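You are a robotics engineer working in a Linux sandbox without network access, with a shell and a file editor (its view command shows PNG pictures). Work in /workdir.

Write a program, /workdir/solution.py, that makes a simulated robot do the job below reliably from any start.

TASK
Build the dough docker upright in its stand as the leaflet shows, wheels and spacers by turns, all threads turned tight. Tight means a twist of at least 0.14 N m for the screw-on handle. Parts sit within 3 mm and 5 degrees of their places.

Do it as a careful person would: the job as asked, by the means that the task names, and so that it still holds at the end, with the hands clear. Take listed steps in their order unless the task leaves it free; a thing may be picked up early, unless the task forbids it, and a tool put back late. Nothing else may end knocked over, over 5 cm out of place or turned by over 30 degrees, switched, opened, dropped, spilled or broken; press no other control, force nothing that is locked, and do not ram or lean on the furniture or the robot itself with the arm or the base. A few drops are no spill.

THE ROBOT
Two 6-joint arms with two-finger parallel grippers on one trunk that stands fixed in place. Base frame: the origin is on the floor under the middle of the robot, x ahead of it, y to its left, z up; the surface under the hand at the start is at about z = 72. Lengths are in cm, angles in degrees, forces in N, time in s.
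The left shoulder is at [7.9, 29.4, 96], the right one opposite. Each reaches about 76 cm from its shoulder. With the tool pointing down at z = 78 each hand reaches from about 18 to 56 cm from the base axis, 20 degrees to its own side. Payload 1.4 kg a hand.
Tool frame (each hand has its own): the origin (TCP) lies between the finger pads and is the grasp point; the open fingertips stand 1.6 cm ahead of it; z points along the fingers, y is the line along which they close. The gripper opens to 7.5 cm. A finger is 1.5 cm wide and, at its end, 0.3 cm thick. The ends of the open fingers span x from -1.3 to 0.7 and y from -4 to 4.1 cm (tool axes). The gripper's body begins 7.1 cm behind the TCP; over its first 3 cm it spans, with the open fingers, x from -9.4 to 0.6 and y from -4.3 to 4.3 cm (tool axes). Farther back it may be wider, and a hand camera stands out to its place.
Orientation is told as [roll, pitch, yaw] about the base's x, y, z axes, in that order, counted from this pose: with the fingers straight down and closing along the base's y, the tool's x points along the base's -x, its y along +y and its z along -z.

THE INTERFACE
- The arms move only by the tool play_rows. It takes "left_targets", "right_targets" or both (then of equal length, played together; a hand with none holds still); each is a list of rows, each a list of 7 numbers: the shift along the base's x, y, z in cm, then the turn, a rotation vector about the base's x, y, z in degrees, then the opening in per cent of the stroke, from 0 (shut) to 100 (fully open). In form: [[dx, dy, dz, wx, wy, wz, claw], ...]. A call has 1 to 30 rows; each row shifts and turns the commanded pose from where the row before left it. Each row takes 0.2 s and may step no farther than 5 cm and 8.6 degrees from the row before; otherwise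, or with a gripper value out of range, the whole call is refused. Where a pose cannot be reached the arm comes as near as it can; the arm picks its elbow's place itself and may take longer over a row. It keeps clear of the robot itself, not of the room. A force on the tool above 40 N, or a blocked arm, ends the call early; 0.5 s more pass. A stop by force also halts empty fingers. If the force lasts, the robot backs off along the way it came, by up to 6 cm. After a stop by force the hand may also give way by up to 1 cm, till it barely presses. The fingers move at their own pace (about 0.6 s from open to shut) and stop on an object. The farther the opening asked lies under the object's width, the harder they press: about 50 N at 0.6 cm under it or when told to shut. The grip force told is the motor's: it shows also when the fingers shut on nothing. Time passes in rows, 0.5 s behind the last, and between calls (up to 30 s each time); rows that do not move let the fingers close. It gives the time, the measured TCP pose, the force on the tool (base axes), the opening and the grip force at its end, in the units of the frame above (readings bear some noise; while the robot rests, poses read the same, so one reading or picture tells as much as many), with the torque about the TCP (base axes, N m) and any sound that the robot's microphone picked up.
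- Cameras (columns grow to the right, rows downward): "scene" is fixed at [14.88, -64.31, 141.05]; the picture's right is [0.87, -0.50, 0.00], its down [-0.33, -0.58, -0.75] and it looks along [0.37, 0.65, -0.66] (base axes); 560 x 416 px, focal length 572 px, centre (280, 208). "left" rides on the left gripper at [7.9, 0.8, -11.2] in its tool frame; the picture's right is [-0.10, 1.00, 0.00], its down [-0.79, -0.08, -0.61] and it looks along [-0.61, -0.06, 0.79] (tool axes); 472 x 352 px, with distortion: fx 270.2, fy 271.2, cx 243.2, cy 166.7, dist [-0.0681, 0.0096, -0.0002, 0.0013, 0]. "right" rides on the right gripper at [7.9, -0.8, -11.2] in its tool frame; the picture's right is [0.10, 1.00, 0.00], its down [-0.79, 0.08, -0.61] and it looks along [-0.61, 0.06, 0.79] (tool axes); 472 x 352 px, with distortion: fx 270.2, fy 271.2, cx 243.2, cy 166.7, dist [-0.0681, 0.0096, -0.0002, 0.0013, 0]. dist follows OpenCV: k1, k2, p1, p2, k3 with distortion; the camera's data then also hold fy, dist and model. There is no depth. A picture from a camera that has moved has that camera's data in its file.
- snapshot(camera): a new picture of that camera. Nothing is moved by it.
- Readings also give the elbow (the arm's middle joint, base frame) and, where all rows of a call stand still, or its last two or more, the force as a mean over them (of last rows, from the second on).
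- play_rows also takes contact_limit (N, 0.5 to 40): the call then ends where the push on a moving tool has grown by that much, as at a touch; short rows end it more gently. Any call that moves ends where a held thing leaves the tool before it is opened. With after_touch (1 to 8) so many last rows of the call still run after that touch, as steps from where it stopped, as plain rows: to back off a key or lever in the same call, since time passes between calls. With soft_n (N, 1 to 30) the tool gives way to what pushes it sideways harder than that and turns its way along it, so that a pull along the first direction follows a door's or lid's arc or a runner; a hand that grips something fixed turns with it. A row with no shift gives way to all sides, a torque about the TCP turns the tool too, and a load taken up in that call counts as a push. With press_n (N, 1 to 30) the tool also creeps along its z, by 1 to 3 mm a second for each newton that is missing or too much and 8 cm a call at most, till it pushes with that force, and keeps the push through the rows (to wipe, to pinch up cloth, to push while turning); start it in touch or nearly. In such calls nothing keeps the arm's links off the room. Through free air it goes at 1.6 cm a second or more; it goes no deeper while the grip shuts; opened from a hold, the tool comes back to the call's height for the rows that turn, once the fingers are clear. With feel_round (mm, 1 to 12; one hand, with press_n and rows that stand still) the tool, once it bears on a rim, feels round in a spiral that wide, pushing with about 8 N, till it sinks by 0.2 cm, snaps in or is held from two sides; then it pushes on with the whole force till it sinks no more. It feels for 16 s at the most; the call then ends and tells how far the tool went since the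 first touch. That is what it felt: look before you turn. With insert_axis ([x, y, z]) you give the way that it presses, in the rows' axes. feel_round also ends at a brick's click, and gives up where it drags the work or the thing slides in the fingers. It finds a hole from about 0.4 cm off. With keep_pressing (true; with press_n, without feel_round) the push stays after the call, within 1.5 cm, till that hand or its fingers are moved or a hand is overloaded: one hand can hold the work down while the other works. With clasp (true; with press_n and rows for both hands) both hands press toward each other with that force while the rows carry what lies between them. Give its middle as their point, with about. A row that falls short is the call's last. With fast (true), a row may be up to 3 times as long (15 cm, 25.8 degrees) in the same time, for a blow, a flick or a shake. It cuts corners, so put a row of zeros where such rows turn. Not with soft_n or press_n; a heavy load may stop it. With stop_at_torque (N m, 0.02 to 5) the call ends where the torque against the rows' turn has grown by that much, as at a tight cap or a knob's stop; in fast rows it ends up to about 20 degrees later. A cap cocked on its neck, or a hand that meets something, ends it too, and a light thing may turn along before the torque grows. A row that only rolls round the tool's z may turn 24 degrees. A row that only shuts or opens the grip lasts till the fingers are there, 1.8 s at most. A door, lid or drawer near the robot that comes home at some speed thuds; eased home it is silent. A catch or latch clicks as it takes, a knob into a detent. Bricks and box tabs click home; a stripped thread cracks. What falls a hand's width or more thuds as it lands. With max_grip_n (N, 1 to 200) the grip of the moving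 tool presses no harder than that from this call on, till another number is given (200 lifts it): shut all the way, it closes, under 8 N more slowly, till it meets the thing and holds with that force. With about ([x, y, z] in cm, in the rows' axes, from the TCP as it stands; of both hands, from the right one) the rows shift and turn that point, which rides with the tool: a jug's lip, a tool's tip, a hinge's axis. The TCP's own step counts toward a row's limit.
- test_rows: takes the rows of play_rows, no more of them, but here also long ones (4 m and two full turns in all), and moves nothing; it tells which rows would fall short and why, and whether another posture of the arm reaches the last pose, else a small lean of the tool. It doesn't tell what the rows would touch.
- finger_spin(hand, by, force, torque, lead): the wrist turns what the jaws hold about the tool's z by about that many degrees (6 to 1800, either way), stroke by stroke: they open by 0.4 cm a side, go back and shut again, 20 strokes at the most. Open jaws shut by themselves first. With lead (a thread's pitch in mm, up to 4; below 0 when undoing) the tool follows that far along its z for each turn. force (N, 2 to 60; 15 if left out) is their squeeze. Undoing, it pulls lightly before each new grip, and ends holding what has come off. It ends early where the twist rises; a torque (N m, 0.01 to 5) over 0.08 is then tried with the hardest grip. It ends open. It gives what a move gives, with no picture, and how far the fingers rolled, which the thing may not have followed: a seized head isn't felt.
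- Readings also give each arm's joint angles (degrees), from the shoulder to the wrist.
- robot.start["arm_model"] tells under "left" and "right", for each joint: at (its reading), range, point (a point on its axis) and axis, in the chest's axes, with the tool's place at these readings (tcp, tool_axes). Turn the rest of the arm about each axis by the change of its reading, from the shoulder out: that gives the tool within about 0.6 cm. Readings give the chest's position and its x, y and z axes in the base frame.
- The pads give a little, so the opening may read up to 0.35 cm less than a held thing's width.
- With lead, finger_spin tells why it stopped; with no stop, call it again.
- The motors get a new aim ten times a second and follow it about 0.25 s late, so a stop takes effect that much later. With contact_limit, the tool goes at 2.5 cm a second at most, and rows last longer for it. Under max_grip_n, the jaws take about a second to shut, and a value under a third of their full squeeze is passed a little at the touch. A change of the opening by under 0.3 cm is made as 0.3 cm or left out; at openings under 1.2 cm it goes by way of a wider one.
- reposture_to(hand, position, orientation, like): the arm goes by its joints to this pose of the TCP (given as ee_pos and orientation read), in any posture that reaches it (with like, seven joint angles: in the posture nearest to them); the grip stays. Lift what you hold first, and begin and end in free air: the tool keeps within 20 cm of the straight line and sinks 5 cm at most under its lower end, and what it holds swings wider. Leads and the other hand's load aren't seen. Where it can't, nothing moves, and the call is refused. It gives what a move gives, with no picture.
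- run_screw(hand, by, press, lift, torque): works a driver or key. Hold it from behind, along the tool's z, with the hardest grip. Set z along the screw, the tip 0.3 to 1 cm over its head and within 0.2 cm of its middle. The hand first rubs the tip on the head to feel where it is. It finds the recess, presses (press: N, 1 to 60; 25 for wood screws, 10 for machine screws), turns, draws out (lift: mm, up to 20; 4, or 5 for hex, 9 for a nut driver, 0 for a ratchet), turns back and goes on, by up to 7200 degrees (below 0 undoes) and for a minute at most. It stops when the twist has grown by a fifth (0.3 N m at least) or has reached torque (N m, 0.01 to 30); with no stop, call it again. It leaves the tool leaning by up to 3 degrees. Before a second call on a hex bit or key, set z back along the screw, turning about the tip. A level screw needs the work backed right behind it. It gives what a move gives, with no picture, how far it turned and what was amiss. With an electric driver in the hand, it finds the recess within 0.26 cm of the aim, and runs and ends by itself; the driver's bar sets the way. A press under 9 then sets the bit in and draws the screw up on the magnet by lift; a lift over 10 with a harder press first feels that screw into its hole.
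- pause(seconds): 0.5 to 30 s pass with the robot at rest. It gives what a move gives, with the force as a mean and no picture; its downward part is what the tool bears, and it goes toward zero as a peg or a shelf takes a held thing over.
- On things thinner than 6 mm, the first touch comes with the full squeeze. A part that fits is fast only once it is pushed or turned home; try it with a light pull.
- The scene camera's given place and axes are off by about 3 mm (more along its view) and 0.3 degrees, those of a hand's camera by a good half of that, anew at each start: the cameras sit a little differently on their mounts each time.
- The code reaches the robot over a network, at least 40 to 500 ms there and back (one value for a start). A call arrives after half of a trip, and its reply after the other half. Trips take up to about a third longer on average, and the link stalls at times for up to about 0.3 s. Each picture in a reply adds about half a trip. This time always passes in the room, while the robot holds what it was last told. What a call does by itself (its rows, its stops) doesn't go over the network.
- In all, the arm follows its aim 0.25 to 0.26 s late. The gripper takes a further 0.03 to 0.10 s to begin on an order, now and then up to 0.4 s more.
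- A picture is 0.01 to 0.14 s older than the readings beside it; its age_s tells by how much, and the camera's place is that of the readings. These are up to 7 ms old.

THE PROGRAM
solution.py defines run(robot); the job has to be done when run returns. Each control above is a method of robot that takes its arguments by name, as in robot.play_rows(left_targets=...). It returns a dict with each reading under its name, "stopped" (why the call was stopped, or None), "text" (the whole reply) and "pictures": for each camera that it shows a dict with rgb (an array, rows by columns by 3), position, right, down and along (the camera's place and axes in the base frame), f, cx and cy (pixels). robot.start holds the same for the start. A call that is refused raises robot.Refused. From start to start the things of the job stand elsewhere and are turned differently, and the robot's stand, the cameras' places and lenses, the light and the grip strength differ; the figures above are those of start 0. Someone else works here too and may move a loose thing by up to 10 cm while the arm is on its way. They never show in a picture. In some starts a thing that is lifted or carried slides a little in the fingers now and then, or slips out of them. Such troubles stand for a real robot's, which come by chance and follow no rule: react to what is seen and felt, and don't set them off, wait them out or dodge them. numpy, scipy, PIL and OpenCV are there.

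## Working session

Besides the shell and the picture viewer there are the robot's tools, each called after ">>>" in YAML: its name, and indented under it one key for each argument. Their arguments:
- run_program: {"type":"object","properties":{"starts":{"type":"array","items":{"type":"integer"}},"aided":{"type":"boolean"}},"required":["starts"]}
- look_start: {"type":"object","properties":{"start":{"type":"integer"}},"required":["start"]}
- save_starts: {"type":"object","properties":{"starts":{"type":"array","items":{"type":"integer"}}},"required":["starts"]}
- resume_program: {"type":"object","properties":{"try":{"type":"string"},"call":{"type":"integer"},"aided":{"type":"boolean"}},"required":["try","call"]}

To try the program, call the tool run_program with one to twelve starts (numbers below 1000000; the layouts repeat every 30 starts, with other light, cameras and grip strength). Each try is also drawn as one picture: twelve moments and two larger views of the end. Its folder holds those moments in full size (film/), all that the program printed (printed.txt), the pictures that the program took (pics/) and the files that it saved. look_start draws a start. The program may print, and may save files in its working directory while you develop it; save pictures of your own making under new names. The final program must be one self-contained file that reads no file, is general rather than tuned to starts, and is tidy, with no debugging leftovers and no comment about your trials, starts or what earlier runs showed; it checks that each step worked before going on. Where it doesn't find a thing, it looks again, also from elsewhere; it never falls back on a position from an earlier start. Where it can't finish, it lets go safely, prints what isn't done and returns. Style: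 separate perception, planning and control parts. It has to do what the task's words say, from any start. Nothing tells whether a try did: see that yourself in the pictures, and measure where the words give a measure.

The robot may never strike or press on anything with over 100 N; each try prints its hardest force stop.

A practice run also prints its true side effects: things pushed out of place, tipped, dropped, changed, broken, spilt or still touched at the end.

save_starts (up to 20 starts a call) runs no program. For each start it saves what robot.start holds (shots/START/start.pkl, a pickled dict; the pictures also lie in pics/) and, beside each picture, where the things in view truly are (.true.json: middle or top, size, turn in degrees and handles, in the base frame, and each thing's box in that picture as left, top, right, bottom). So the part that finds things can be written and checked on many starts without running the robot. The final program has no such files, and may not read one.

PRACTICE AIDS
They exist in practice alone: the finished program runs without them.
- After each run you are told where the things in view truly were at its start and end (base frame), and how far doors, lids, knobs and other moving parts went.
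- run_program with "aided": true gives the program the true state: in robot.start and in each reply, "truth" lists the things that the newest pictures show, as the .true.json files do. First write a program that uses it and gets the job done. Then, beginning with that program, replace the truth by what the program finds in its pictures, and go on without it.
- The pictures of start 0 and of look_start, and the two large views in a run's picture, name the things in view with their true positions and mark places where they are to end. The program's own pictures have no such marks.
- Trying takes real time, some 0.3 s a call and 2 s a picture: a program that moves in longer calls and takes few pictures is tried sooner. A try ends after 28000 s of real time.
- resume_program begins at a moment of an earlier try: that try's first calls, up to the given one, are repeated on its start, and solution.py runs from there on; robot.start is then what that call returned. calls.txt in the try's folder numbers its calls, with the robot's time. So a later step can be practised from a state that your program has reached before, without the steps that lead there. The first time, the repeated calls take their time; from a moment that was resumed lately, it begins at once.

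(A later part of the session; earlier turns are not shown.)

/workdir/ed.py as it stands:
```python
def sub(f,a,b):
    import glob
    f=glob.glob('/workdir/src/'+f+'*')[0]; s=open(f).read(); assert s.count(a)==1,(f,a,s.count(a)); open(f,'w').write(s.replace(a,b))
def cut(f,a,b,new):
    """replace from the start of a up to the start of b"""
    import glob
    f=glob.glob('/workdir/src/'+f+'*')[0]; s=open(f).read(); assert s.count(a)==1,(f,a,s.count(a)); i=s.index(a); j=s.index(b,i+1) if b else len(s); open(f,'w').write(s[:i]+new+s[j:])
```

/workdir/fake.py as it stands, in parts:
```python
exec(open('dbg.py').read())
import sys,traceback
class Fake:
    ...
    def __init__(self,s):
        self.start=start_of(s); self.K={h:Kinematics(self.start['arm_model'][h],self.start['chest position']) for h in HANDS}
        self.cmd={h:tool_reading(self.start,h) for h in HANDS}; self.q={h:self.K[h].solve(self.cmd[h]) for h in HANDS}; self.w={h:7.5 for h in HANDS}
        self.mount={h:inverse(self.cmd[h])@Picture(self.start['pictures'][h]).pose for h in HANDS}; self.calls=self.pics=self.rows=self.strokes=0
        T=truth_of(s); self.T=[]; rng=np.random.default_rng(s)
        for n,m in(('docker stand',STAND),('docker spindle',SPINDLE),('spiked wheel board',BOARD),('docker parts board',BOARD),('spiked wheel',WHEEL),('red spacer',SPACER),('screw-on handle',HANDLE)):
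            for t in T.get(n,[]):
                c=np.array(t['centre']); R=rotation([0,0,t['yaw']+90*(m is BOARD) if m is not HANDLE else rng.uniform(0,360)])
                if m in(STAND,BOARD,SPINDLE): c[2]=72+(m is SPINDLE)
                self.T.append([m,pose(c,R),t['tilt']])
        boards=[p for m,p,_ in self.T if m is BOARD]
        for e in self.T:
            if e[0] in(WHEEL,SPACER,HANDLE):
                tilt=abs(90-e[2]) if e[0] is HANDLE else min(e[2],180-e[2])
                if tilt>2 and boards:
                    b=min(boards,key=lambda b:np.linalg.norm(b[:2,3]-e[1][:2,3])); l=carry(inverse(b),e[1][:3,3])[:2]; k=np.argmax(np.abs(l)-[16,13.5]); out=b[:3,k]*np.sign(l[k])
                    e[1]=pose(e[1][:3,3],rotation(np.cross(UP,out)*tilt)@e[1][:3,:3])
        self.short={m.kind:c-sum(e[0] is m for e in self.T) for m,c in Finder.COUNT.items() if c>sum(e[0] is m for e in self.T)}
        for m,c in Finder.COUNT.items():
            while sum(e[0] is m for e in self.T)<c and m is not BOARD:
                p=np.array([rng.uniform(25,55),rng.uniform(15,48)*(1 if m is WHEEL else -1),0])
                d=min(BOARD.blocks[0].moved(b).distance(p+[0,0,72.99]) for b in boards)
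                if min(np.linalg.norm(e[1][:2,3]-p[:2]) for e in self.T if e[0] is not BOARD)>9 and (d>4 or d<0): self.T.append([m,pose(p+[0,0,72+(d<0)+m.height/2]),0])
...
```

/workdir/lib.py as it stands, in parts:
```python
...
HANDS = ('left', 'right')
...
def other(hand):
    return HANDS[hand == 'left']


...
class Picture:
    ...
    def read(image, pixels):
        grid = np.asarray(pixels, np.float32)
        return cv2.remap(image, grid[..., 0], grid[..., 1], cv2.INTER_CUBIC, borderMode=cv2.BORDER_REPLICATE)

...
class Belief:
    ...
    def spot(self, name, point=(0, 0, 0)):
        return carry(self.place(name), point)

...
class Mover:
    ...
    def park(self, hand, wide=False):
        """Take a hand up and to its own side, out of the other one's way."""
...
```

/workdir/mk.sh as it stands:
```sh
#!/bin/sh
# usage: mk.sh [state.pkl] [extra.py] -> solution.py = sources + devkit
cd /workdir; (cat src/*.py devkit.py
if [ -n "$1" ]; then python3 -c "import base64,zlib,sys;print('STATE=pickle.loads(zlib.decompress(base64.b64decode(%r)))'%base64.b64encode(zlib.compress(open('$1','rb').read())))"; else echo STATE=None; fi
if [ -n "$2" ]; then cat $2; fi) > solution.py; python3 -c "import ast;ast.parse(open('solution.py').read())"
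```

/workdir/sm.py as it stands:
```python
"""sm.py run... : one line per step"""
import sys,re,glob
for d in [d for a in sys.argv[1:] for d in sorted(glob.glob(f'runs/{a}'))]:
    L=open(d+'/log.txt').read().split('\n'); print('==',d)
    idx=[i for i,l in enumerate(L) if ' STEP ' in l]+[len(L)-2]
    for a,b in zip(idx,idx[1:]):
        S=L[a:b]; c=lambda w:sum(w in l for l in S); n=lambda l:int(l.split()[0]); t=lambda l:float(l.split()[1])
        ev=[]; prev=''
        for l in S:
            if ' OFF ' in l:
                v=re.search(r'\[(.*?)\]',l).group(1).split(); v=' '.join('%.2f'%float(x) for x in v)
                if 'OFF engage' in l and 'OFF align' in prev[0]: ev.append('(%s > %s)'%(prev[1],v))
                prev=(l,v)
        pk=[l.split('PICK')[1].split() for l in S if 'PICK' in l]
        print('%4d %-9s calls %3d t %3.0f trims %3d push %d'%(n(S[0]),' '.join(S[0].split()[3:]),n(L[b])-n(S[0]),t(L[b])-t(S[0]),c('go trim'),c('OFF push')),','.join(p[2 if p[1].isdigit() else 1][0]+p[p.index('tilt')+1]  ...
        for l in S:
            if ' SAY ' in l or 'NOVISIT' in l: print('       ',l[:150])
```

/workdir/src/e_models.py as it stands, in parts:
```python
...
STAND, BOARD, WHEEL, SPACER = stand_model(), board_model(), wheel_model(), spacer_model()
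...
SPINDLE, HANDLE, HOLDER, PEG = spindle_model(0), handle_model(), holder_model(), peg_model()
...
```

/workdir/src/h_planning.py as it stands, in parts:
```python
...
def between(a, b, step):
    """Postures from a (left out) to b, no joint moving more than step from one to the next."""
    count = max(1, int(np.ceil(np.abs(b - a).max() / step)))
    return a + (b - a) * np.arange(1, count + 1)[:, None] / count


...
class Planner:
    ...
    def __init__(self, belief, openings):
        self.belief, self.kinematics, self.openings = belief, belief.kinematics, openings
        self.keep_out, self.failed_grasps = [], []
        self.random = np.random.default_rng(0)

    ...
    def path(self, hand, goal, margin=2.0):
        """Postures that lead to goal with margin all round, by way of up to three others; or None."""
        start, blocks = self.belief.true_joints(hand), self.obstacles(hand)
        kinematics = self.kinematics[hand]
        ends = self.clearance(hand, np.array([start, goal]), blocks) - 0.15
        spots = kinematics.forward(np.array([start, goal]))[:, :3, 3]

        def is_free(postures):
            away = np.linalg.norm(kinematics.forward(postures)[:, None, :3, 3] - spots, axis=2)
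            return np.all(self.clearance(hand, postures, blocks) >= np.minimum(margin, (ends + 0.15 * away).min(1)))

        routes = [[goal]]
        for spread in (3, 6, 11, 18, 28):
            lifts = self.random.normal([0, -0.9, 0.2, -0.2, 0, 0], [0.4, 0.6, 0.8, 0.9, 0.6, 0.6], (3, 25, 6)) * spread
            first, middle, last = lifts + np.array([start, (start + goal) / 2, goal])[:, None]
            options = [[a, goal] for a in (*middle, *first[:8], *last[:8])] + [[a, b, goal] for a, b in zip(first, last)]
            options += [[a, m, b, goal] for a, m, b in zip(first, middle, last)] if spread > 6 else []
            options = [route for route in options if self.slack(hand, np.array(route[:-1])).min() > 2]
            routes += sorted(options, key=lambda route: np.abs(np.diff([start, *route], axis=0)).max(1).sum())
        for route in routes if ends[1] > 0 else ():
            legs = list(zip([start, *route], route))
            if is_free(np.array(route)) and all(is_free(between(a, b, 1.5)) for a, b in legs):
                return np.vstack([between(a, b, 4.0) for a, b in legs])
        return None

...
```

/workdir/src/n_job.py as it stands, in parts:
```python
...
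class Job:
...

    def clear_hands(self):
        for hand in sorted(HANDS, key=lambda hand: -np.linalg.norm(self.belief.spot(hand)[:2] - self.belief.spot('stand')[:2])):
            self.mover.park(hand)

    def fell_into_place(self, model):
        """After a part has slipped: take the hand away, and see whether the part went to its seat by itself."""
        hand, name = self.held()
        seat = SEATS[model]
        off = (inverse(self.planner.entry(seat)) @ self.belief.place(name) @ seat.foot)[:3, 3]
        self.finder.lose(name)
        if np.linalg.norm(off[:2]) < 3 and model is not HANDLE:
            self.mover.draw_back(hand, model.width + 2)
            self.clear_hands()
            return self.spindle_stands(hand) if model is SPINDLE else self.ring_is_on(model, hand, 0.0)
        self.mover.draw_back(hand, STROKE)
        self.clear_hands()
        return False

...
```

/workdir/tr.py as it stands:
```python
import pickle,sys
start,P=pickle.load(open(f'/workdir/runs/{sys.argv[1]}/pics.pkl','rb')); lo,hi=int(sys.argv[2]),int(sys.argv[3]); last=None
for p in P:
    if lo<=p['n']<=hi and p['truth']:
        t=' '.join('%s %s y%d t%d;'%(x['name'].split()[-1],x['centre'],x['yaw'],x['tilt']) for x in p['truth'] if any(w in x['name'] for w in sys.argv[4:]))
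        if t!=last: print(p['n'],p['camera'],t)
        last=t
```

```bash
cd /workdir && cat > e5.py <<'E'
from ed import *
sub('h_','''        self.keep_out, self.failed_grasps = [], []
''','''        self.keep_out, self.failed_grasps, self.ways_back = [], [], {hand: [] for hand in HANDS}
''')
sub('h_','''by way of up to three others; or None."""''','''by random detours or the way that the arm came; or None."""''')
sub('h_','''        for route in routes if ends[1] > 0 else ():
''','''        back = self.ways_back[hand]
        routes += [[*back[:count], *route] for route in routes[:30] for count in range(1, len(back) + 1)]
        for route in routes if ends[1] > 0 else ():
''')
sub('h_','''                return np.vstack([between(a, b, 4.0) for a, b in legs])''','''                self.ways_back[hand] = [a for a, _ in reversed(legs)]
                return np.vstack([between(a, b, 4.0) for a, b in legs])''')
cut('n_','    def clear_hands(self):','    def fell_into','''    def clear_hands(self):
        """Park both hands. One that is hemmed in waits for the other."""
        hands = sorted(HANDS, key=lambda hand: -np.linalg.norm(self.belief.spot(hand)[:2] - self.belief.spot('stand')[:2]))
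        for hand in hands + hands[:1]:
            self.mover.park(hand)

''')
E
python3 e5.py; python3 - <<'E'
s=open('fake.py').read()
s=s.replace("if m in(STAND,BOARD,SPINDLE): c[2]=72+(m is SPINDLE)","if m in(STAND,BOARD,SPINDLE): c[2]=72+(m is SPINDLE)\n                if m is STAND and SHIFT: c[0]=np.clip(c[0]+SHIFT,24,58)")
s=s.replace("import sys,traceback","import sys,traceback,os\nSHIFT=float(os.environ.get('SHIFT',0))")
open('fake.py','w').write(s)
E
export SHIFT=-9; (python3 fake.py 0 1 2 3 4 5 6 7 8 9 10 11 12 13 14 > f1.txt 2>&1 &  python3 fake.py 15 16 17 18 19 20 21 22 23 24 25 26 27 28 29 > f2.txt 2>&1; wait); cat f1.txt f2.txt | sed 's/whe:l0.. //g; s/spa:r0.. //g' | cut -c1-200
```

```text
0 S10 spi:r0.3 spa:l0.6 spa:l0.9 han:r1.6 calls 312 pics 175 t 678 18s
1 S10 spi:r0.6 han:r1.4 LAY han:r2.1 calls 322 pics 181 t 693 17s
2 S17 spi:r0.3 whe:l1.1 han:r3.0 calls 325 pics 186 t 758 20s
3 S10 spi:r0.4 spa:r1.0 whe:l1.1 han:r0.1 LAY han:r2.9 calls 326 pics 181 t 733 28s
4 S10 spi:r0.2 han:r0.1 LAY han:l1.8 calls 326 pics 181 t 729 30s
5 S10 spi:r0.2 whe:l1.0 spa:r2.3 whe:l1.0 han:r3.0 calls 314 pics 176 t 724 33s
6 S17 spi:r0.5 spa:r1.1 spa:r1.1 LAY whe:l1.0 han:r0.1 LAY han:l2.3 calls 345 pics 194 t 781 20s
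7 S10 spi:r0.5 spa:l0.9 spa:r1.1 LAY han:r2.6 calls 324 pics 181 t 718 31s
8 S17 spi:r0.4 spa:r1.1 LAY whe:l1.2 han:r2.9 calls 332 pics 188 t 750 28s
9 S10 spi:r0.2 spa:l2.7 whe:l1.3 han:l0.7 LAY han:r2.4 calls 329 pics 181 t 751 29s
10 S10 spi:r0.5 spa:r1.0 whe:l1.0 spa:r2.3 whe:l1.2 han:r0.1 LAY han:l2.9 calls 328 pics 181 t 762 33s
the spacer and its seat cannot be seen together.
the spacer and its seat cannot be seen together.
11 S10 spi:r0.2 spa:r1.0 spa:r2.0 !look_at !look_at LAY spa:l0.1 whe:l1.0 han:r0.2 LAY han:r2.9 calls 372 pics 219 t 870 80s
12 S10 spi:r0.3 spa:r1.0 spa:r1.0 whe:r1.3 han:r2.9 calls 315 pics 175 t 737 36s
13 S17 spi:r0.3 spa:r1.7 spa:r1.8 whe:l1.0 han:r0.1 LAY han:r3.9 calls 332 pics 188 t 744 20s
14 S10 spi:r0.5 spa:r1.3 LAY spa:r5.9 whe:l1.3 han:r0.3 LAY han:l5.7 calls 336 pics 187 t 760 40s
15 S17 spi:r0.4 spa:r1.2 whe:l1.4 han:r0.3 LAY han:l3.5 calls 331 pics 188 t 735 20s
16 S10 spi:r0.5 spa:r1.5 spa:r1.1 LAY whe:l1.0 han:r0.1 LAY han:l4.0 calls 338 pics 187 t 744 22s
17 S10 spi:r0.5 spa:r1.1 LAY whe:l1.0 han:r4.6 calls 322 pics 182 t 717 20s
18 S10 spi:r0.5 whe:l1.0 spa:r1.1 whe:r1.3 han:r0.7 LAY han:l3.5 calls 323 pics 181 t 734 20s
19 S10 spi:r0.3 han:r2.4 calls 311 pics 175 t 674 20s
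20 S10 spi:r0.5 whe:l2.1 han:r2.2 calls 311 pics 175 t 670 17s
21 S10 spi:r0.5 spa:r1.0 LAY han:r2.2 calls 323 pics 181 t 723 26s
22 S10 spi:r0.2 whe:l1.0 han:r2.8 calls 310 pics 175 t 713 30s
23 S10 spi:r0.2 whe:l1.0 spa:l1.3 whe:l1.0 han:r3.6 calls 317 pics 175 t 735 31s
24 S10 spi:r0.5 han:r0.2 LAY han:r3.6 calls 323 pics 181 t 728 38s
25 S10 spi:r0.5 spa:r1.0 whe:l1.0 han:r0.1 LAY han:r2.5 calls 323 pics 181 t 706 20s
26 S10 spi:r0.2 han:r2.9 calls 310 pics 175 t 686 20s
27 S17 spi:r0.6 spa:r2.0 whe:r0.7 spa:r2.8 han:r0.3 LAY han:l4.1 calls 332 pics 189 t 741 31s
28 S10 spi:r0.4 spa:r1.0 LAY whe:l1.0 han:r4.7 calls 327 pics 182 t 744 32s
29 S10 spi:r0.2 spa:r1.3 han:r0.1 LAY han:r2.0 calls 323 pics 182 t 698 17s
```

```bash
cd /workdir && ./mk.sh
```

```text
(no output)
```

>>> run_program:
  starts: [105,98,96,93,104,117,111,99]
  aided: true

```text
start 105: the program ran to its end; ended at 1254 s after 774 calls; force stops 0; side effects: none; picture: runs/027_start105/film.png
truly, at the start (base frame, cm): docker stand middle [34.1, -5.2, 74.6], turned -81.0 degrees; docker spindle middle [35.6, -39.4, 83.9], turned -87.0 degrees; spiked wheel middle [30.0, 9.1, 73.5], turned -126.0 degrees; red spacer middle [46.3, -42.2, 73.5], turned -87.0 degrees; spiked wheel middle [25.6, 27.7, 73.9], turned 108.0 degrees; red spacer middle [31.8, -20.3, 73.5], turned 46.0 degrees; spiked wheel middle [45.8, 32.9, 73.9], turned -60.0 degrees; red spacer middle [20.8, -29.1, 73.5], turned 175.0 degrees; spiked wheel middle [38.0, 26.1, 73.9], turned -46.0 degrees; red spacer middle [47.7, -35.9, 73.5], turned 131.0 degrees; spiked wheel middle [44.2, 9.7, 73.6], turned 131.0 degrees; screw-on handle middle [44.7, -22.3, 74.2], turned 28.0 degrees; docker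 parts board middle [33.2, -32.5, 73.7], turned -87.0 degrees; spiked wheel board middle [34.6, 24.0, 72.5], turned -88.0 degrees; docker leaflet middle [70.2, -25.8, 85.3], turned -84.0 degrees
truly, at the end (base frame, cm): docker stand middle [33.7, -5.4, 74.6], turned -84.0 degrees; docker spindle middle [33.7, -5.4, 84.1], turned 3.0 degrees; spiked wheel middle [33.7, -5.4, 87.0], turned -112.0 degrees; red spacer middle [33.8, -5.4, 85.7], turned -34.0 degrees; spiked wheel middle [33.8, -5.4, 89.8], turned -31.0 degrees; red spacer middle [33.8, -5.4, 88.4], turned 10.0 degrees; spiked wheel middle [33.8, -5.4, 81.5], turned -126.0 degrees; red spacer middle [33.8, -5.4, 91.2], turned 178.0 degrees; spiked wheel middle [33.8, -5.4, 84.3], turned -94.0 degrees; red spacer middle [33.7, -5.4, 82.9], turned 171.0 degrees; spiked wheel middle [33.8, -5.4, 92.6], turned 129.0 degrees; screw-on handle middle [33.7, -5.4, 97.5], turned -99.0 degrees; docker parts board middle [33.2, -32.5, 73.7], turned -87.0 degrees; spiked wheel board middle [34.6, 24.0, 72.5], turned -88.0 degrees; red towel middle [39.9, 50.2, 74.2], its own corners [[35.6, 39.7, 74.6], [48.8, 43.7, 72.3], [40.9, 46.4, 78.0], [30.0, 61.0, 72.3]], 19% lying open; docker leaflet middle [70.2, -25.8, 85.3], turned -84.0 degrees
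[774] END t 1253.7 cpu 110

start 98: the program ran to its end; ended at 1115 s after 644 calls; force stops 0; side effects: none; picture: runs/027_start98/film.png
truly, at the start (base frame, cm): docker stand middle [37.0, 1.9, 74.6], turned -95.0 degrees; docker spindle middle [35.3, -35.0, 83.9], turned -92.0 degrees; spiked wheel middle [29.0, 14.5, 73.6], turned 91.0 degrees; red spacer middle [44.0, -38.2, 73.5], turned 9.0 degrees; spiked wheel middle [26.1, 35.7, 73.9], turned -21.0 degrees; red spacer middle [21.1, -18.6, 73.5], turned 14.0 degrees; spiked wheel middle [49.3, 37.7, 73.9], turned 154.0 degrees; red spacer middle [34.6, -29.7, 73.5], turned -173.0 degrees; spiked wheel middle [39.3, 31.2, 73.9], turned -47.0 degrees; red spacer middle [47.2, -34.1, 73.5], turned -125.0 degrees; spiked wheel middle [45.8, 21.2, 73.9], turned 54.0 degrees; screw-on handle middle [32.5, -19.8, 74.2], turned -66.0 degrees; docker parts board middle [33.5, -27.9, 73.7], turned -92.0 degrees; spiked wheel board middle [35.8, 29.2, 72.5], turned -89.0 degrees; docker leaflet middle [67.2, -13.0, 85.3], turned -86.0 degrees
truly, at the end (base frame, cm): docker stand middle [37.0, 1.9, 74.6], turned -95.0 degrees; docker spindle middle [37.1, 1.9, 84.1], turned -6.0 degrees; spiked wheel middle [37.1, 1.9, 87.0], turned 116.0 degrees; red spacer middle [37.1, 1.9, 85.7], turned 67.0 degrees; spiked wheel middle [37.1, 1.9, 89.8], turned 6.0 degrees; red spacer middle [37.1, 1.9, 91.2], turned 26.0 degrees; spiked wheel middle [37.1, 1.9, 84.3], turned 97.0 degrees; red spacer middle [37.1, 1.9, 88.4], turned -75.0 degrees; spiked wheel middle [37.1, 1.9, 92.6], turned -89.0 degrees; red spacer middle [37.1, 1.9, 82.9], turned -74.0 degrees; spiked wheel middle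 [37.0, 1.9, 81.5], turned 16.0 degrees; screw-on handle middle [37.1, 1.9, 97.5], turned -88.0 degrees; spiked wheel board middle [35.8, 29.2, 72.5], turned -89.0 degrees; docker parts board middle [33.5, -27.9, 73.7], turned -92.0 degrees
[644] END t 1115.1 cpu 79

start 96: the program ran to its end; ended at 1680 s after 869 calls; force stops 0; side effects: none; picture: runs/027_start96/film.png
truly, at the start (base frame, cm): docker stand middle [32.4, -11.3, 74.6], turned -62.0 degrees; docker spindle middle [36.4, -48.0, 83.9], turned -84.0 degrees; spiked wheel middle [25.4, 8.7, 73.9], turned 50.0 degrees; red spacer middle [47.9, -48.0, 73.5], turned -63.0 degrees; spiked wheel middle [28.5, 17.6, 73.9], turned 94.0 degrees; red spacer middle [21.1, -32.6, 73.5], turned -19.0 degrees; spiked wheel middle [46.2, 26.1, 73.9], turned -58.0 degrees; red spacer middle [25.2, -38.6, 73.5], turned -93.0 degrees; spiked wheel middle [37.6, 21.3, 73.9], turned -160.0 degrees; red spacer middle [45.7, -40.0, 73.5], turned -36.0 degrees; spiked wheel middle [44.1, 7.9, 73.9], turned 48.0 degrees; screw-on handle middle [36.5, -29.6, 74.2], turned -90.0 degrees; docker parts board middle [33.7, -41.2, 73.7], turned -84.0 degrees; spiked wheel board middle [35.2, 16.9, 72.5], turned -86.0 degrees; docker leaflet middle [65.2, -29.2, 85.3], turned -98.0 degrees
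truly, at the end (base frame, cm): docker stand middle [38.2, -9.6, 74.6], turned -129.0 degrees; docker spindle middle [38.2, -9.6, 84.1], turned -40.0 degrees; spiked wheel middle [38.2, -9.6, 84.3], turned -56.0 degrees; red spacer middle [38.2, -9.6, 82.9], turned -71.0 degrees; spiked wheel middle [38.2, -9.6, 87.0], turned 68.0 degrees; red spacer middle [38.2, -9.6, 91.2], turned -67.0 degrees; spiked wheel middle [38.2, -9.6, 81.5], turned 172.0 degrees; red spacer middle [38.2, -9.7, 88.4], turned -71.0 degrees; spiked wheel middle [38.2, -9.6, 92.6], turned 91.0 degrees; red spacer middle [38.2, -9.6, 85.7], turned -56.0 degrees; spiked wheel middle [38.2, -9.6, 89.8], turned -47.0 degrees; screw-on handle middle [38.2, -9.6, 97.5], turned -169.0 degrees; docker parts board middle [33.4, -41.5, 73.7], turned -83.0 degrees; red towel middle [39.9, 45.2, 74.2], its own corners [[35.6, 34.7, 74.6], [48.8, 38.7, 72.3], [40.9, 41.4, 78.0], [30.0, 56.0, 72.3]], 19% lying open; spiked wheel board middle [36.1, 16.2, 72.5], turned -85.0 degrees; docker leaflet middle [65.2, -29.2, 85.3], turned -98.0 degrees
[1] TEXT left hand out of reach, approached as far as the arm can: row 4 (row 4: joint 4 at its end (1 is at the shoulder); short by 0.6 cm and 0.0 degrees)
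[178] the fingers did not get hold of the wheel.
[426] no hand can get at the wheel.
[739] the handle does not run down its thread.
[869] END t 1679.9 cpu 136

start 93: the program ran to its end; ended at 919 s after 722 calls; force stops 0; side effects: none; picture: runs/027_start93/film.png
truly, at the start (base frame, cm): docker stand middle [37.9, -0.2, 74.6], turned 177.0 degrees; docker spindle middle [34.7, -33.6, 83.9], turned -89.0 degrees; spiked wheel middle [28.9, 14.2, 73.5], turned 105.0 degrees; red spacer middle [40.7, -36.7, 73.5], turned 33.0 degrees; spiked wheel middle [27.3, 29.8, 73.9], turned -152.0 degrees; red spacer middle [28.7, -20.8, 73.5], turned -165.0 degrees; spiked wheel middle [48.4, 33.4, 73.9], turned -92.0 degrees; red spacer middle [21.1, -27.4, 73.5], turned 56.0 degrees; spiked wheel middle [40.5, 31.3, 73.9], turned -147.0 degrees; red spacer middle [43.7, -29.1, 73.5], turned 74.0 degrees; spiked wheel middle [37.7, 18.4, 73.9], turned 37.0 degrees; screw-on handle middle [45.0, -16.7, 74.2], turned -65.0 degrees; docker parts board middle [32.6, -26.7, 73.7], turned -89.0 degrees; spiked wheel board middle [35.5, 29.0, 72.5], turned -90.0 degrees; docker leaflet middle [64.6, -20.7, 85.3], turned -92.0 degrees
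truly, at the end (base frame, cm): docker stand middle [37.6, -0.4, 74.6], turned 174.0 degrees; docker spindle middle [37.6, -0.4, 84.1], turned -8.0 degrees; spiked wheel middle [37.6, -0.4, 89.8], turned 127.0 degrees; red spacer middle [37.6, -0.4, 85.7], turned 90.0 degrees; spiked wheel middle [37.6, -0.4, 92.6], turned 77.0 degrees; red spacer middle [37.6, -0.4, 88.4], turned 131.0 degrees; spiked wheel middle [37.6, -0.4, 81.5], turned -144.0 degrees; red spacer middle [37.6, -0.4, 91.2], turned -1.0 degrees; spiked wheel middle [37.6, -0.4, 87.0], turned 167.0 degrees; red spacer middle [37.6, -0.4, 82.9], turned 117.0 degrees; spiked wheel middle [37.6, -0.4, 84.3], turned 7.0 degrees; screw-on handle middle [37.6, -0.4, 97.5], turned -99.0 degrees; docker parts board middle [32.6, -26.7, 73.7], turned -89.0 degrees; spiked wheel board middle [35.5, 29.0, 72.5], turned -90.0 degrees; red towel middle [39.9, 55.2, 74.2], its own corners [[35.6, 44.7, 74.6], [48.8, 48.7, 72.3], [40.9, 51.4, 78.0], [30.0, 66.0, 72.3]], 19% lying open; docker leaflet middle [64.6, -20.7, 85.3], turned -92.0 degrees
[459] TEXT right hand out of reach, approached as far as the arm can: row 1 (row 1: the arm would meet the robot's body; short by 1.0 cm and 2.0 degrees)
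[722] END t 919.2 cpu 79

start 104: the program ran to its end; ended at 991 s after 618 calls; force stops 0; side effects: none; picture: runs/027_start104/film.png
truly, at the start (base frame, cm): docker stand middle [35.7, -5.8, 74.6], turned -177.0 degrees; docker spindle middle [36.9, -35.5, 83.9], turned -90.0 degrees; spiked wheel middle [26.9, 14.4, 73.5], turned 104.0 degrees; red spacer middle [45.1, -39.0, 73.5], turned 176.0 degrees; spiked wheel middle [25.5, 29.9, 73.9], turned 51.0 degrees; red spacer middle [22.2, -16.6, 73.5], turned 108.0 degrees; spiked wheel middle [52.5, 39.5, 73.6], turned -94.0 degrees; red spacer middle [26.5, -28.5, 73.5], turned 4.0 degrees; spiked wheel middle [35.6, 31.1, 73.9], turned -167.0 degrees; red spacer middle [48.3, -31.0, 73.5], turned 14.0 degrees; spiked wheel middle [45.0, 21.1, 73.9], turned 169.0 degrees; screw-on handle middle [30.9, -29.7, 74.2], turned 129.0 degrees; docker parts board middle [34.9, -28.5, 73.7], turned -90.0 degrees; spiked wheel board middle [35.5, 29.0, 72.5], turned -90.0 degrees; docker leaflet middle [67.0, -19.9, 85.3], turned -96.0 degrees
truly, at the end (base frame, cm): docker stand middle [35.4, -5.9, 74.6], turned 179.0 degrees; docker spindle middle [35.4, -6.0, 84.1], turned -93.0 degrees; spiked wheel middle [35.5, -6.0, 89.8], turned 117.0 degrees; red spacer middle [35.5, -6.0, 85.7], turned -142.0 degrees; spiked wheel middle [35.5, -6.0, 87.0], turned 85.0 degrees; red spacer middle [35.5, -6.0, 91.2], turned -168.0 degrees; spiked wheel middle [35.4, -6.0, 92.6], turned -151.0 degrees; red spacer middle [35.5, -6.0, 88.4], turned 166.0 degrees; spiked wheel middle [35.5, -6.0, 81.5], turned 146.0 degrees; red spacer middle [35.5, -6.0, 82.9], turned 43.0 degrees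; spiked wheel middle [35.4, -6.0, 84.3], turned 122.0 degrees; screw-on handle middle [35.4, -6.0, 97.5], turned -105.0 degrees; docker parts board middle [34.9, -28.5, 73.7], turned -90.0 degrees; spiked wheel board middle [35.5, 28.9, 72.5], turned -90.0 degrees; red towel middle [39.9, 55.2, 74.2], its own corners [[35.6, 44.7, 74.6], [48.8, 48.7, 72.3], [40.9, 51.4, 78.0], [30.0, 66.0, 72.3]], 19% lying open; docker leaflet middle [67.0, -19.9, 85.3], turned -96.0 degrees
[308] no hand can get at the wheel.
[618] END t 990.6 cpu 98

start 117: the program ran to its end; ended at 1051 s after 682 calls; force stops 0; side effects: none; picture: runs/027_start117/film.png
truly, at the start (base frame, cm): docker stand middle [36.0, -7.6, 74.6], turned -67.0 degrees; docker spindle middle [37.4, -43.2, 83.9], turned -87.0 degrees; spiked wheel middle [28.5, 14.6, 73.9], turned -90.0 degrees; red spacer middle [43.0, -43.3, 73.5], turned -112.0 degrees; spiked wheel middle [31.1, 23.6, 73.9], turned -12.0 degrees; red spacer middle [28.9, -22.5, 73.1], turned 15.0 degrees; spiked wheel middle [51.5, 30.9, 73.9], turned -122.0 degrees; red spacer middle [35.5, -35.9, 73.5], turned -170.0 degrees; spiked wheel middle [41.5, 24.1, 73.9], turned -38.0 degrees; red spacer middle [48.7, -38.8, 73.5], turned 20.0 degrees; spiked wheel middle [49.7, 11.0, 73.9], turned -5.0 degrees; screw-on handle middle [35.2, -31.6, 74.2], turned -42.0 degrees; spiked wheel board middle [38.4, 21.5, 72.5], turned -80.0 degrees; docker parts board middle [35.0, -36.3, 73.7], turned -87.0 degrees; docker leaflet middle [67.3, -30.1, 85.3], turned -103.0 degrees
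truly, at the end (base frame, cm): docker stand middle [35.7, -7.8, 74.6], turned -71.0 degrees; docker spindle middle [35.7, -7.8, 84.1], turned -73.0 degrees; spiked wheel middle [35.7, -7.8, 89.8], turned -121.0 degrees; red spacer middle [35.7, -7.8, 82.9], turned -73.0 degrees; spiked wheel middle [35.7, -7.8, 92.6], turned -120.0 degrees; red spacer middle [35.7, -7.8, 88.4], turned -40.0 degrees; spiked wheel middle [35.7, -7.8, 87.0], turned -178.0 degrees; red spacer middle [35.7, -7.8, 91.2], turned 167.0 degrees; spiked wheel middle [35.7, -7.8, 84.3], turned -80.0 degrees; red spacer middle [35.7, -7.8, 85.7], turned 60.0 degrees; spiked wheel middle [35.7, -7.8, 81.5], turned -42.0 degrees; screw-on handle middle [35.7, -7.8, 97.5], turned -104.0 degrees; docker parts board middle [35.0, -36.3, 73.7], turned -87.0 degrees; spiked wheel board middle [38.4, 21.5, 72.5], turned -80.0 degrees; red towel middle [39.9, 50.2, 74.2], its own corners [[35.6, 39.7, 74.6], [48.8, 43.7, 72.3], [40.9, 46.4, 78.0], [30.0, 61.0, 72.3]], 19% lying open; docker leaflet middle [67.3, -30.1, 85.3], turned -103.0 degrees
[682] END t 1051.4 cpu 82

start 111: the program ran to its end; ended at 961 s after 695 calls; force stops 0; side effects: none; picture: runs/027_start111/film.png
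truly, at the start (base frame, cm): docker stand middle [35.1, 12.2, 74.6], turned 173.0 degrees; docker spindle middle [36.0, -25.7, 83.9], turned -93.0 degrees; spiked wheel middle [32.6, 24.5, 73.9], turned 126.0 degrees; red spacer middle [49.1, -28.0, 73.5], turned 76.0 degrees; spiked wheel middle [29.4, 37.8, 73.9], turned -77.0 degrees; red spacer middle [28.2, -6.1, 73.5], turned -119.0 degrees; spiked wheel middle [52.8, 40.7, 73.5], turned -42.0 degrees; red spacer middle [22.4, -14.5, 73.5], turned -79.0 degrees; spiked wheel middle [38.9, 37.7, 73.9], turned -49.0 degrees; red spacer middle [43.9, -23.4, 73.5], turned 62.0 degrees; spiked wheel middle [42.4, 29.3, 73.9], turned -178.0 degrees; screw-on handle middle [39.7, -6.9, 74.2], turned 11.0 degrees; docker parts board middle [34.3, -18.6, 73.7], turned -93.0 degrees; spiked wheel board middle [35.4, 35.7, 72.5], turned -91.0 degrees; docker leaflet middle [71.9, -1.6, 85.3], turned -87.0 degrees
truly, at the end (base frame, cm): docker stand middle [34.8, 12.0, 74.6], turned 170.0 degrees; docker spindle middle [34.8, 12.0, 84.1], turned -13.0 degrees; spiked wheel middle [34.8, 11.9, 87.0], turned 45.0 degrees; red spacer middle [34.8, 11.9, 85.7], turned 122.0 degrees; spiked wheel middle [34.8, 12.0, 89.8], turned -66.0 degrees; red spacer middle [34.8, 11.9, 88.4], turned -130.0 degrees; spiked wheel middle [34.8, 12.0, 92.6], turned -82.0 degrees; red spacer middle [34.8, 12.0, 91.2], turned -62.0 degrees; spiked wheel middle [34.8, 12.0, 81.5], turned -86.0 degrees; red spacer middle [34.8, 11.9, 82.9], turned 99.0 degrees; spiked wheel middle [34.8, 12.0, 84.3], turned 137.0 degrees; screw-on handle middle [34.8, 12.0, 97.5], turned -84.0 degrees; spiked wheel board middle [35.4, 35.8, 72.5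], turned -91.0 degrees; docker parts board middle [34.3, -18.6, 73.7], turned -93.0 degrees; red towel middle [39.9, 65.2, 74.2], its own corners [[35.6, 54.7, 74.6], [48.8, 58.7, 72.3], [40.9, 61.4, 78.0], [30.0, 76.0, 72.3]], 19% lying open
[695] END t 960.9 cpu 118

start 99: the program ran to its end; ended at 948 s after 683 calls; force stops 0; side effects: none; picture: runs/027_start99/film.png
truly, at the start (base frame, cm): docker stand middle [38.7, 5.0, 74.6], turned 49.0 degrees; docker spindle middle [37.5, -31.0, 83.9], turned -90.0 degrees; spiked wheel middle [30.9, 20.9, 73.9], turned 59.0 degrees; red spacer middle [48.0, -34.5, 73.5], turned -90.0 degrees; red spacer middle [31.8, -11.2, 73.5], turned 91.0 degrees; spiked wheel middle [48.5, 39.2, 73.9], turned 72.0 degrees; red spacer middle [23.2, -27.3, 73.5], turned -93.0 degrees; spiked wheel middle [42.0, 28.4, 73.9], turned 101.0 degrees; red spacer middle [45.5, -29.9, 73.5], turned -169.0 degrees; spiked wheel middle [40.5, 19.4, 73.6], turned -25.0 degrees; screw-on handle middle [25.2, -11.8, 74.2], turned 43.0 degrees; docker parts board middle [35.5, -24.0, 73.7], turned -90.0 degrees; spiked wheel board middle [35.0, 34.0, 72.5], turned -90.0 degrees; docker leaflet middle [63.9, -8.5, 85.3], turned -87.0 degrees
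truly, at the end (base frame, cm): docker stand middle [38.7, 5.0, 74.6], turned 49.0 degrees; docker spindle middle [38.7, 5.0, 84.1], turned -43.0 degrees; spiked wheel middle [38.8, 5.0, 89.8], turned 90.0 degrees; red spacer middle [38.8, 5.0, 85.7], turned -47.0 degrees; spiked wheel middle [38.8, 5.0, 92.6], turned -153.0 degrees; red spacer middle [38.8, 5.0, 82.9], turned 95.0 degrees; spiked wheel middle [38.8, 5.0, 81.5], turned 16.0 degrees; red spacer middle [38.8, 5.0, 91.2], turned -150.0 degrees; spiked wheel middle [38.8, 5.0, 84.3], turned 63.0 degrees; red spacer middle [38.8, 5.0, 88.4], turned -126.0 degrees; spiked wheel middle [38.8, 5.0, 87.0], turned -11.0 degrees; screw-on handle middle [38.7, 5.0, 97.5], turned -84.0 degrees; spiked wheel board middle [35.0, 34.0, 72.5], turned -90.0 degrees; docker parts board middle [35.5, -24.0, 73.7], turned -90.0 degrees; red towel middle [39.9, 60.2, 74.2], its own corners [[35.6, 49.7, 74.6], [48.8, 53.7, 72.3], [40.9, 56.4, 78.0], [30.0, 71.0, 72.3]], 19% lying open
[241] the spacer hangs on the shoulder of the spindle.
[542] the handle is no longer on the spindle.
[683] END t 948.0 cpu 88
```

```bash
cd /workdir; python3 sm.py '027_start96' | cut -c1-200; python3 tr.py 027_start96 1 900 stand | cut -c1-100; awk '$1>=560' runs/027_start96/log.txt | grep -v "see \|grip right True" | cut -c1-150 | head -90
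```

```text
== runs/027_start96
  28 spindle 0 calls  40 t  70 trims   8 push 1 r20 
  68 wheel 0   calls  56 t  88 trims  19 push 2 l31 
 124 spacer 1  calls  40 t  63 trims   9 push 2 r31 
 164 wheel 2   calls  72 t 118 trims  19 push 2 l31,r31 
         178  313.2 SAY the fingers did not get hold of the wheel.
 236 spacer 3  calls  43 t  65 trims  10 push 2 r31 
 279 wheel 4   calls  73 t 120 trims  31 push 2 l31 
         350  571.2   NOVISIT right park
 352 spacer 5  calls  74 t 108 trims  21 push 2 r25,r31 
 426 wheel 6   calls  46 t  72 trims  13 push 2 l31 
         426  699.9 SAY no hand can get at the wheel.
 472 spacer 7  calls  57 t  96 trims   5 push 2 r11,r31 
 529 wheel 8   calls  70 t 118 trims  29 push 1 l31 
 599 handle 9  calls 270 t 694 trims  18 push 0 r0,l0 
         739 1315.7 SAY the handle does not run down its thread.
6 right stand [32.4, -11.3, 74.6] y-62 t0;
860 right stand [38.2, -9.6, 74.6] y-129 t0;
 560  922.2   go trim left [30.87 -9.56 96.79] miss [-0.21  0.38 -0.25] F [ 2.5 -3.1  0.2] Tz 0.04 w 5.36
 561  923.3   go trim left [30.99 -9.76 96.96] miss [-0.11  0.16 -0.08] F [-1.3  2.3 -1.8] Tz 0.02 w 5.36
 562  924.5   go trim left [ 31.2  -10.06  97.24] miss [ 0.11 -0.14  0.21] F [ 0.1 -1.1 -1.2] Tz 0.06 w 5.36
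 563  925.7   go trim left [30.86 -9.84 96.84] miss [-0.25  0.07 -0.2 ] F [-0.7  1.8  0. ] Tz -0.05 w 5.36
 565  925.7  OFF keep_in_sight [0.1  0.04 0.19] tilt 1.7 yaw 40.2 [0.03 0.03 0.03]
 566  929.0   go trim left [30.99 -9.95 96.65] miss [-0.06  0.01 -0.37] F [ 2.7 -3.5  1.9] Tz -0.04 w 5.36
 567  930.2   go trim left [31.16 -9.76 96.8 ] miss [ 0.12  0.15 -0.22] F [ 2.7 -5.   0. ] Tz -0.02 w 5.36
 568  931.3   go trim left [ 31.17 -10.03  97.74] miss [ 0.1  -0.09  0.71] F [ 1.3 -3.8  1. ] Tz 0.07 w 5.36
 569  932.5   go trim left [30.96 -9.84 96.76] miss [-0.11  0.1  -0.27] F [-3.   5.5 -2.5] Tz -0.02 w 5.36
 571  932.5  OFF keep_in_sight [ 0.11  0.01 -0.19] tilt 1.9 yaw 39.9 [0.03 0.03 0.03]
 572  935.9   go trim left [30.95 -9.72 96.68] miss [-0.11  0.23 -0.35] F [ 0.4 -0.1 -2. ] Tz -0.02 w 5.36
 573  937.1   go trim left [31.04 -9.86 97.08] miss [-0.04  0.07  0.04] F [-1.1  1.6 -2.7] Tz 0.02 w 5.36
 574  938.2   go trim left [ 31.17 -10.09  97.41] miss [ 0.09 -0.16  0.3 ] F [ 0.1 -1.1 -1. ] Tz 0.01 w 5.36
 575  939.4   go trim left [30.95 -9.82 96.97] miss [-0.13  0.12 -0.06] F [-2.5  4.9 -2.1] Tz -0.02 w 5.36
 577  939.4  OFF keep_in_sight [0.05 0.08 0.28] tilt 1.5 yaw 39.8 [0.03 0.03 0.03]
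 578  942.9   go trim left [31.03 -9.89 96.83] miss [-0.03  0.06 -0.26] F [-1.5  1.8 -0.5] Tz -0.08 w 5.36
 579  944.2   go trim left [31.28 -9.89 97.08] miss [0.22 0.04 0.01] F [ 2.9 -5.6  1.1] Tz -0.02 w 5.36
 580  945.5   go trim left [30.78 -9.65 97.28] miss [-0.28  0.29  0.24] F [-2.9  3.8 -3.4] Tz 0.06 w 5.36
 581  946.6   go trim left [31.19 -9.94 97.25] miss [ 0.14 -0.01  0.19] F [-1.   2.2  0.1] Tz -0.04 w 5.36
 583  946.6  OFF keep_in_sight [-0.18 -0.05  0.51] tilt 1.8 yaw 39.9 [0.03 0.03 0.03]
 584  950.0   go trim left [30.89 -9.73 96.92] miss [-0.15  0.21 -0.29] F [-2.8  4.2 -2.3] Tz 0.04 w 5.36
 585  951.1   go trim left [ 31.16 -10.09  97.3 ] miss [ 0.14 -0.15  0.07] F [ 1.7 -2.3  0.6] Tz -0.04 w 5.36
 586  952.3   go trim left [30.94 -9.71 97.53] miss [-0.12  0.21  0.31] F [-2.5  3.4 -2.6] Tz 0.0 w 5.36
 587  953.5   go trim left [31.03 -9.85 97.07] miss [-0.03  0.07 -0.15] F [-1.6  2.7 -0.3] Tz 0.02 w 5.36
 589  953.5  OFF keep_in_sight [ 0.02 -0.02  0.41] tilt 1.8 yaw 39.6 [0.03 0.02 0.03]
 590  957.3   go lower left [ 31.11 -10.    96.  ] miss [ 0.07 -0.08 -0.05] F [-0.4  1.2  0.3] Tz 0.01 w 5.36
 592  957.3  OFF engage [-0.18 -0.07 -0.75] tilt 1.6 yaw 39.5 [0.04 0.03 0.03]
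 593  961.0   go straight left [30.96 -9.91 94.47] miss [-0.1   0.06  0.18] F [ 2.2 -3.5  0.1] Tz 0.04 w 5.36
 594  961.0  OFF push [ 0.02  0.09 -2.33] tilt 1.2 yaw 38.7 [0.1  0.09 0.05]
 596  965.3   go straight left [ 28.82  -6.84 100.77] miss [-0.25  0.04  0.32] F [ 1.4 -3.5 -0.1] Tz 0.01 w 6.84
 596  965.3 SHOWS top ring left
 598  981.9   go visit right [ 24.08 -32.99 100.8 ] miss [ 0.08  0.01 -0.2 ] F [-0.4 -0.7  0.7] Tz 0.05 w 7.44
 599  986.2   go visit left [ 30.41  33.87 100.75] miss [ 0.41  0.87 -0.25] F [ 2.1 -0.4  0.3] Tz 0.02 w 6.84
 599  986.2 STEP handle 9
 599  986.2 VIEWS handle
 599  986.2 PICK handle right cost 0.28 [ 35.36 -29.4   74.28] slope 0 tilt 0 relay
 600  990.1   go visit right [ 35.04 -30.16  79.96] miss [ 0.09  0.04 -0.01] F [ 0.4 -1.3  1.7] Tz -0.03 w 4.16
 602  992.4   go straight right [ 34.96 -30.22  78.44] miss [ 0.01 -0.02 -0.05] F [-0.1 -0.9  1.7] Tz 0.0 w 4.16
 603  993.7   go straight right [ 34.86 -30.16  76.47] miss [-0.08  0.04 -0.02] F [-0.8 -0.4  1.4] Tz 0.06 w 4.16
 605  995.8   go straight right [ 35.01 -30.27  75.4 ] miss [ 0.06 -0.06  0.1 ] F [-0.3  0.   2.1] Tz -0.05 w 4.16
 606  996.9   go trim right [ 34.89 -30.32  74.96] miss [-0.06 -0.04 -0.06] F [-0.8 -0.1  1.4] Tz -0.03 w 4.16
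 609 1001.0   go straight right [ 34.7  -30.16  79.74] miss [-0.28  0.   -0.27] F [-0.7  0.1 -1.9] Tz -0.02 w 2.32
 610 1001.0 HELD handle [-0.12 -0.01  0.08 -0.69  0.03  0.4 ] [ 0.71 -0.04 -0.19  1.74 -0.53  0.99]
 610 1001.0 LAY_DOWN right handle
 612 1012.2   go visit right [34.86  9.31 79.9 ] miss [-0.18 -0.05 -0.08] F [-5.8 -8.  -0.3] Tz 0.08 w 2.32
 614 1014.5   go straight right [34.86  9.35 75.25] miss [-0.19 -0.01 -0.11] F [-0.1 -0.3  2.3] Tz -0.01 w 2.32
 615 1015.9   go lower right [34.87  9.3  75.22] miss [0.16 0.11 0.46] F [-5.  -5.1  1.8] Tz -0.01 w 2.32
 617 1019.9   go straight right [35.01  9.27 80.25] miss [ 0.22 -0.06  0.06] F [-0.1  0.6 -2.6] Tz -0.05 w 4.44
 618 1019.9 VIEWS handle
 618 1019.9 PICK handle left cost 1.49 [35.65  9.01 74.28] slope 1 tilt 0 
 619 1027.0   go visit right [ 22.72 -50.03 101.11] miss [-0.28 -0.03  0.11] F [ 2.4 -1.8 -0.1] Tz -0.08 w 4.44
 620 1030.2   go visit left [34.89  9.12 79.67] miss [ 0.08 -0.2  -0.32] F [-2.   2.8 -0.3] Tz 0.01 w 4.16
 622 1032.3   go straight left [34.31  9.44 78.06] miss [-0.46  0.12 -0.46] F [ 0.6 -0.3  2.1] Tz -0.06 w 4.16
 623 1033.7   go straight left [34.49  9.36 76.3 ] miss [-0.28  0.04 -0.21] F [ 2.8 -0.9  0.2] Tz -0.07 w 4.16
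 625 1035.5   go straight left [34.7   9.31 75.36] miss [-0.06  0.01  0.03] F [0.5 0.2 2.5] Tz 0.01 w 4.16
 626 1036.7   go trim left [34.71  9.39 74.95] miss [-0.03  0.1  -0.09] F [-0.9  1.2  1.3] Tz 0.03 w 4.16
 628 1038.8   grip left True 2.32
 629 1040.5   go straight left [34.65  9.46 79.93] miss [-0.08  0.02  0.04] F [ 0.7 -0.2 -2.8] Tz -0.01 w 2.32
 630 1040.5 HELD handle [-0.05  0.01 -0.07 -0.38 -0.44 -0.31] [-2.13 -0.6   1.49  5.03 -0.53 -1.72]
 630 1040.5 PRESENT
 631 1047.8   go visit left [ 30.63  -9.88 101.16] miss [-0.58  0.6   0.5 ] F [ 1.5 -2.8 -0.5] Tz -0.03 w 2.32
 633 1054.2   go visit right [ 31.4  -19.76  97.1 ] miss [-0.05 -0.06  0.04] F [ 1.4 -1.1  0.5] Tz -0.03 w 7.52
 634 1054.2 ENGAGE
 635 1056.6   go straight left [30.63 -9.87 98.34] miss [-0.35  0.47  0.19] F [1.8 1.  1. ] Tz -0.01 w 2.32
 636 1057.7   go trim left [ 30.72 -10.39  98.33] miss [-0.35 -0.09  0.21] F [-1.5  1.   0.5] Tz 0.07 w 2.32
 637 1058.9   go trim left [ 30.92 -10.26  98.01] miss [-0.13  0.06 -0.11] F [-0.2 -0.8 -0.9] Tz 0.04 w 2.32
 638 1060.0   go trim left [ 31.05 -10.21  99.77] miss [-0.01  0.1   1.65] F [ 0.8 -0.4 -2.6] Tz 0.0 w 2.32
 639 1061.2   go trim left [ 30.88 -10.42  99.7 ] miss [-0.16 -0.07  1.58] F [-0.3  1.4  2.6] Tz 0.04 w 2.32
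 641 1061.2  OFF keep_in_sight [-0.17  0.3   1.99] tilt 2.8 yaw 32.5 [0.05 0.03 0.02]
 642 1064.0   go trim left [ 31.08 -10.    99.11] miss [0.11 0.29 0.99] F [0.3 1.3 0.4] Tz 0.01 w 2.32
 643 1065.2   go trim left [ 30.89 -10.26  98.66] miss [-0.09  0.04  0.56] F [0.1 0.3 0.6] Tz -0.03 w 2.32
 644 1066.3   go trim left [ 31.06 -10.23  98.42] miss [0.06 0.08 0.31] F [-1.7  1.7  1. ] Tz 0.04 w 2.32
 645 1067.4   go trim left [ 30.93 -10.31  98.13] miss [-0.07 -0.03  0.01] F [-0.1 -2.6 -1.5] Tz 0.05 w 2.32
 647 1067.4  OFF keep_in_sight [0.04 0.16 0.4 ] tilt 2.2 yaw -7.5 [0.03 0.02 0.02]
 648 1070.3   go trim left [ 31.04 -10.38  97.92] miss [ 0.05 -0.05 -0.14] F [-0.7  0.5  0.1] Tz 0.02 w 2.32
 650 1070.3  OFF keep_in_sight [-0.03  0.21  0.39] tilt 2.2 yaw -4.3 [0.03 0.02 0.02]
 651 1073.1   go trim left [ 30.94 -10.46  97.9 ] miss [-0.06 -0.1  -0.16] F [-0.4  0.  -0.1] Tz 0.02 w 2.32
 652 1074.3   go trim left [ 31.   -10.21  99.4 ] miss [0.   0.13 1.34] F [-0.2 -1.1 -3.1] Tz 0.02 w 2.32
 653 1075.4   go trim left [ 31.04 -10.18  98.3 ] miss [0.02 0.11 0.24] F [-0.9  2.6  0.5] Tz -0.04 w 2.32
 654 1076.6   go trim left [ 31.06 -10.3   98.12] miss [0.05 0.02 0.07] F [-0.5  1.8  1.5] Tz -0.01 w 2.32
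 656 1076.6  OFF keep_in_sight [0.03 0.04 0.46] tilt 2.0 yaw 3.1 [0.03 0.02 0.02]
 657 1080.2   go lower left [ 31.08 -10.31  97.26] miss [0.13 0.07 0.33] F [-0.3  2.   1.6] Tz 0.02 w 2.32
 659 1080.2  OFF engage [ 0.03  0.02 -0.32] tilt 0.3 yaw 27.4 [0.05 0.03 0.02]
 660 1087.8   go visit right [ 23.32 -49.86 101.08] miss [0.32 0.14 0.08] F [-0.5  1.  -1.6] Tz 0.04 w 7.52
 661 1092.2   go swing_to left [31.26 -8.9  97.17] miss [-0.66  0.79 -0.1 ] F [-2.5 -4.2  1.7] Tz 0.05 w 2.32
 663 1097.5   go swing_to left [30.65 -9.82 95.95] miss [-0.38  0.46 -1.37] F [-0.1  3.9  1.3] Tz -0.05 w 5.52
 664 1099.2   grip left True 2.32
 665 1104.5   go swing_to left [31.49 -8.68 95.81] miss [-0.43  1.01 -1.43] F [-2.2 -2.4  1. ] Tz 0.08 w 2.32
 667 1109.8   go swing_to left [30.74 -9.9  95.88] miss [-0.29  0.37 -1.41] F [-0.3  4.1  1.9] Tz -0.05 w 5.52
 668 1111.6   grip left True 2.32
```

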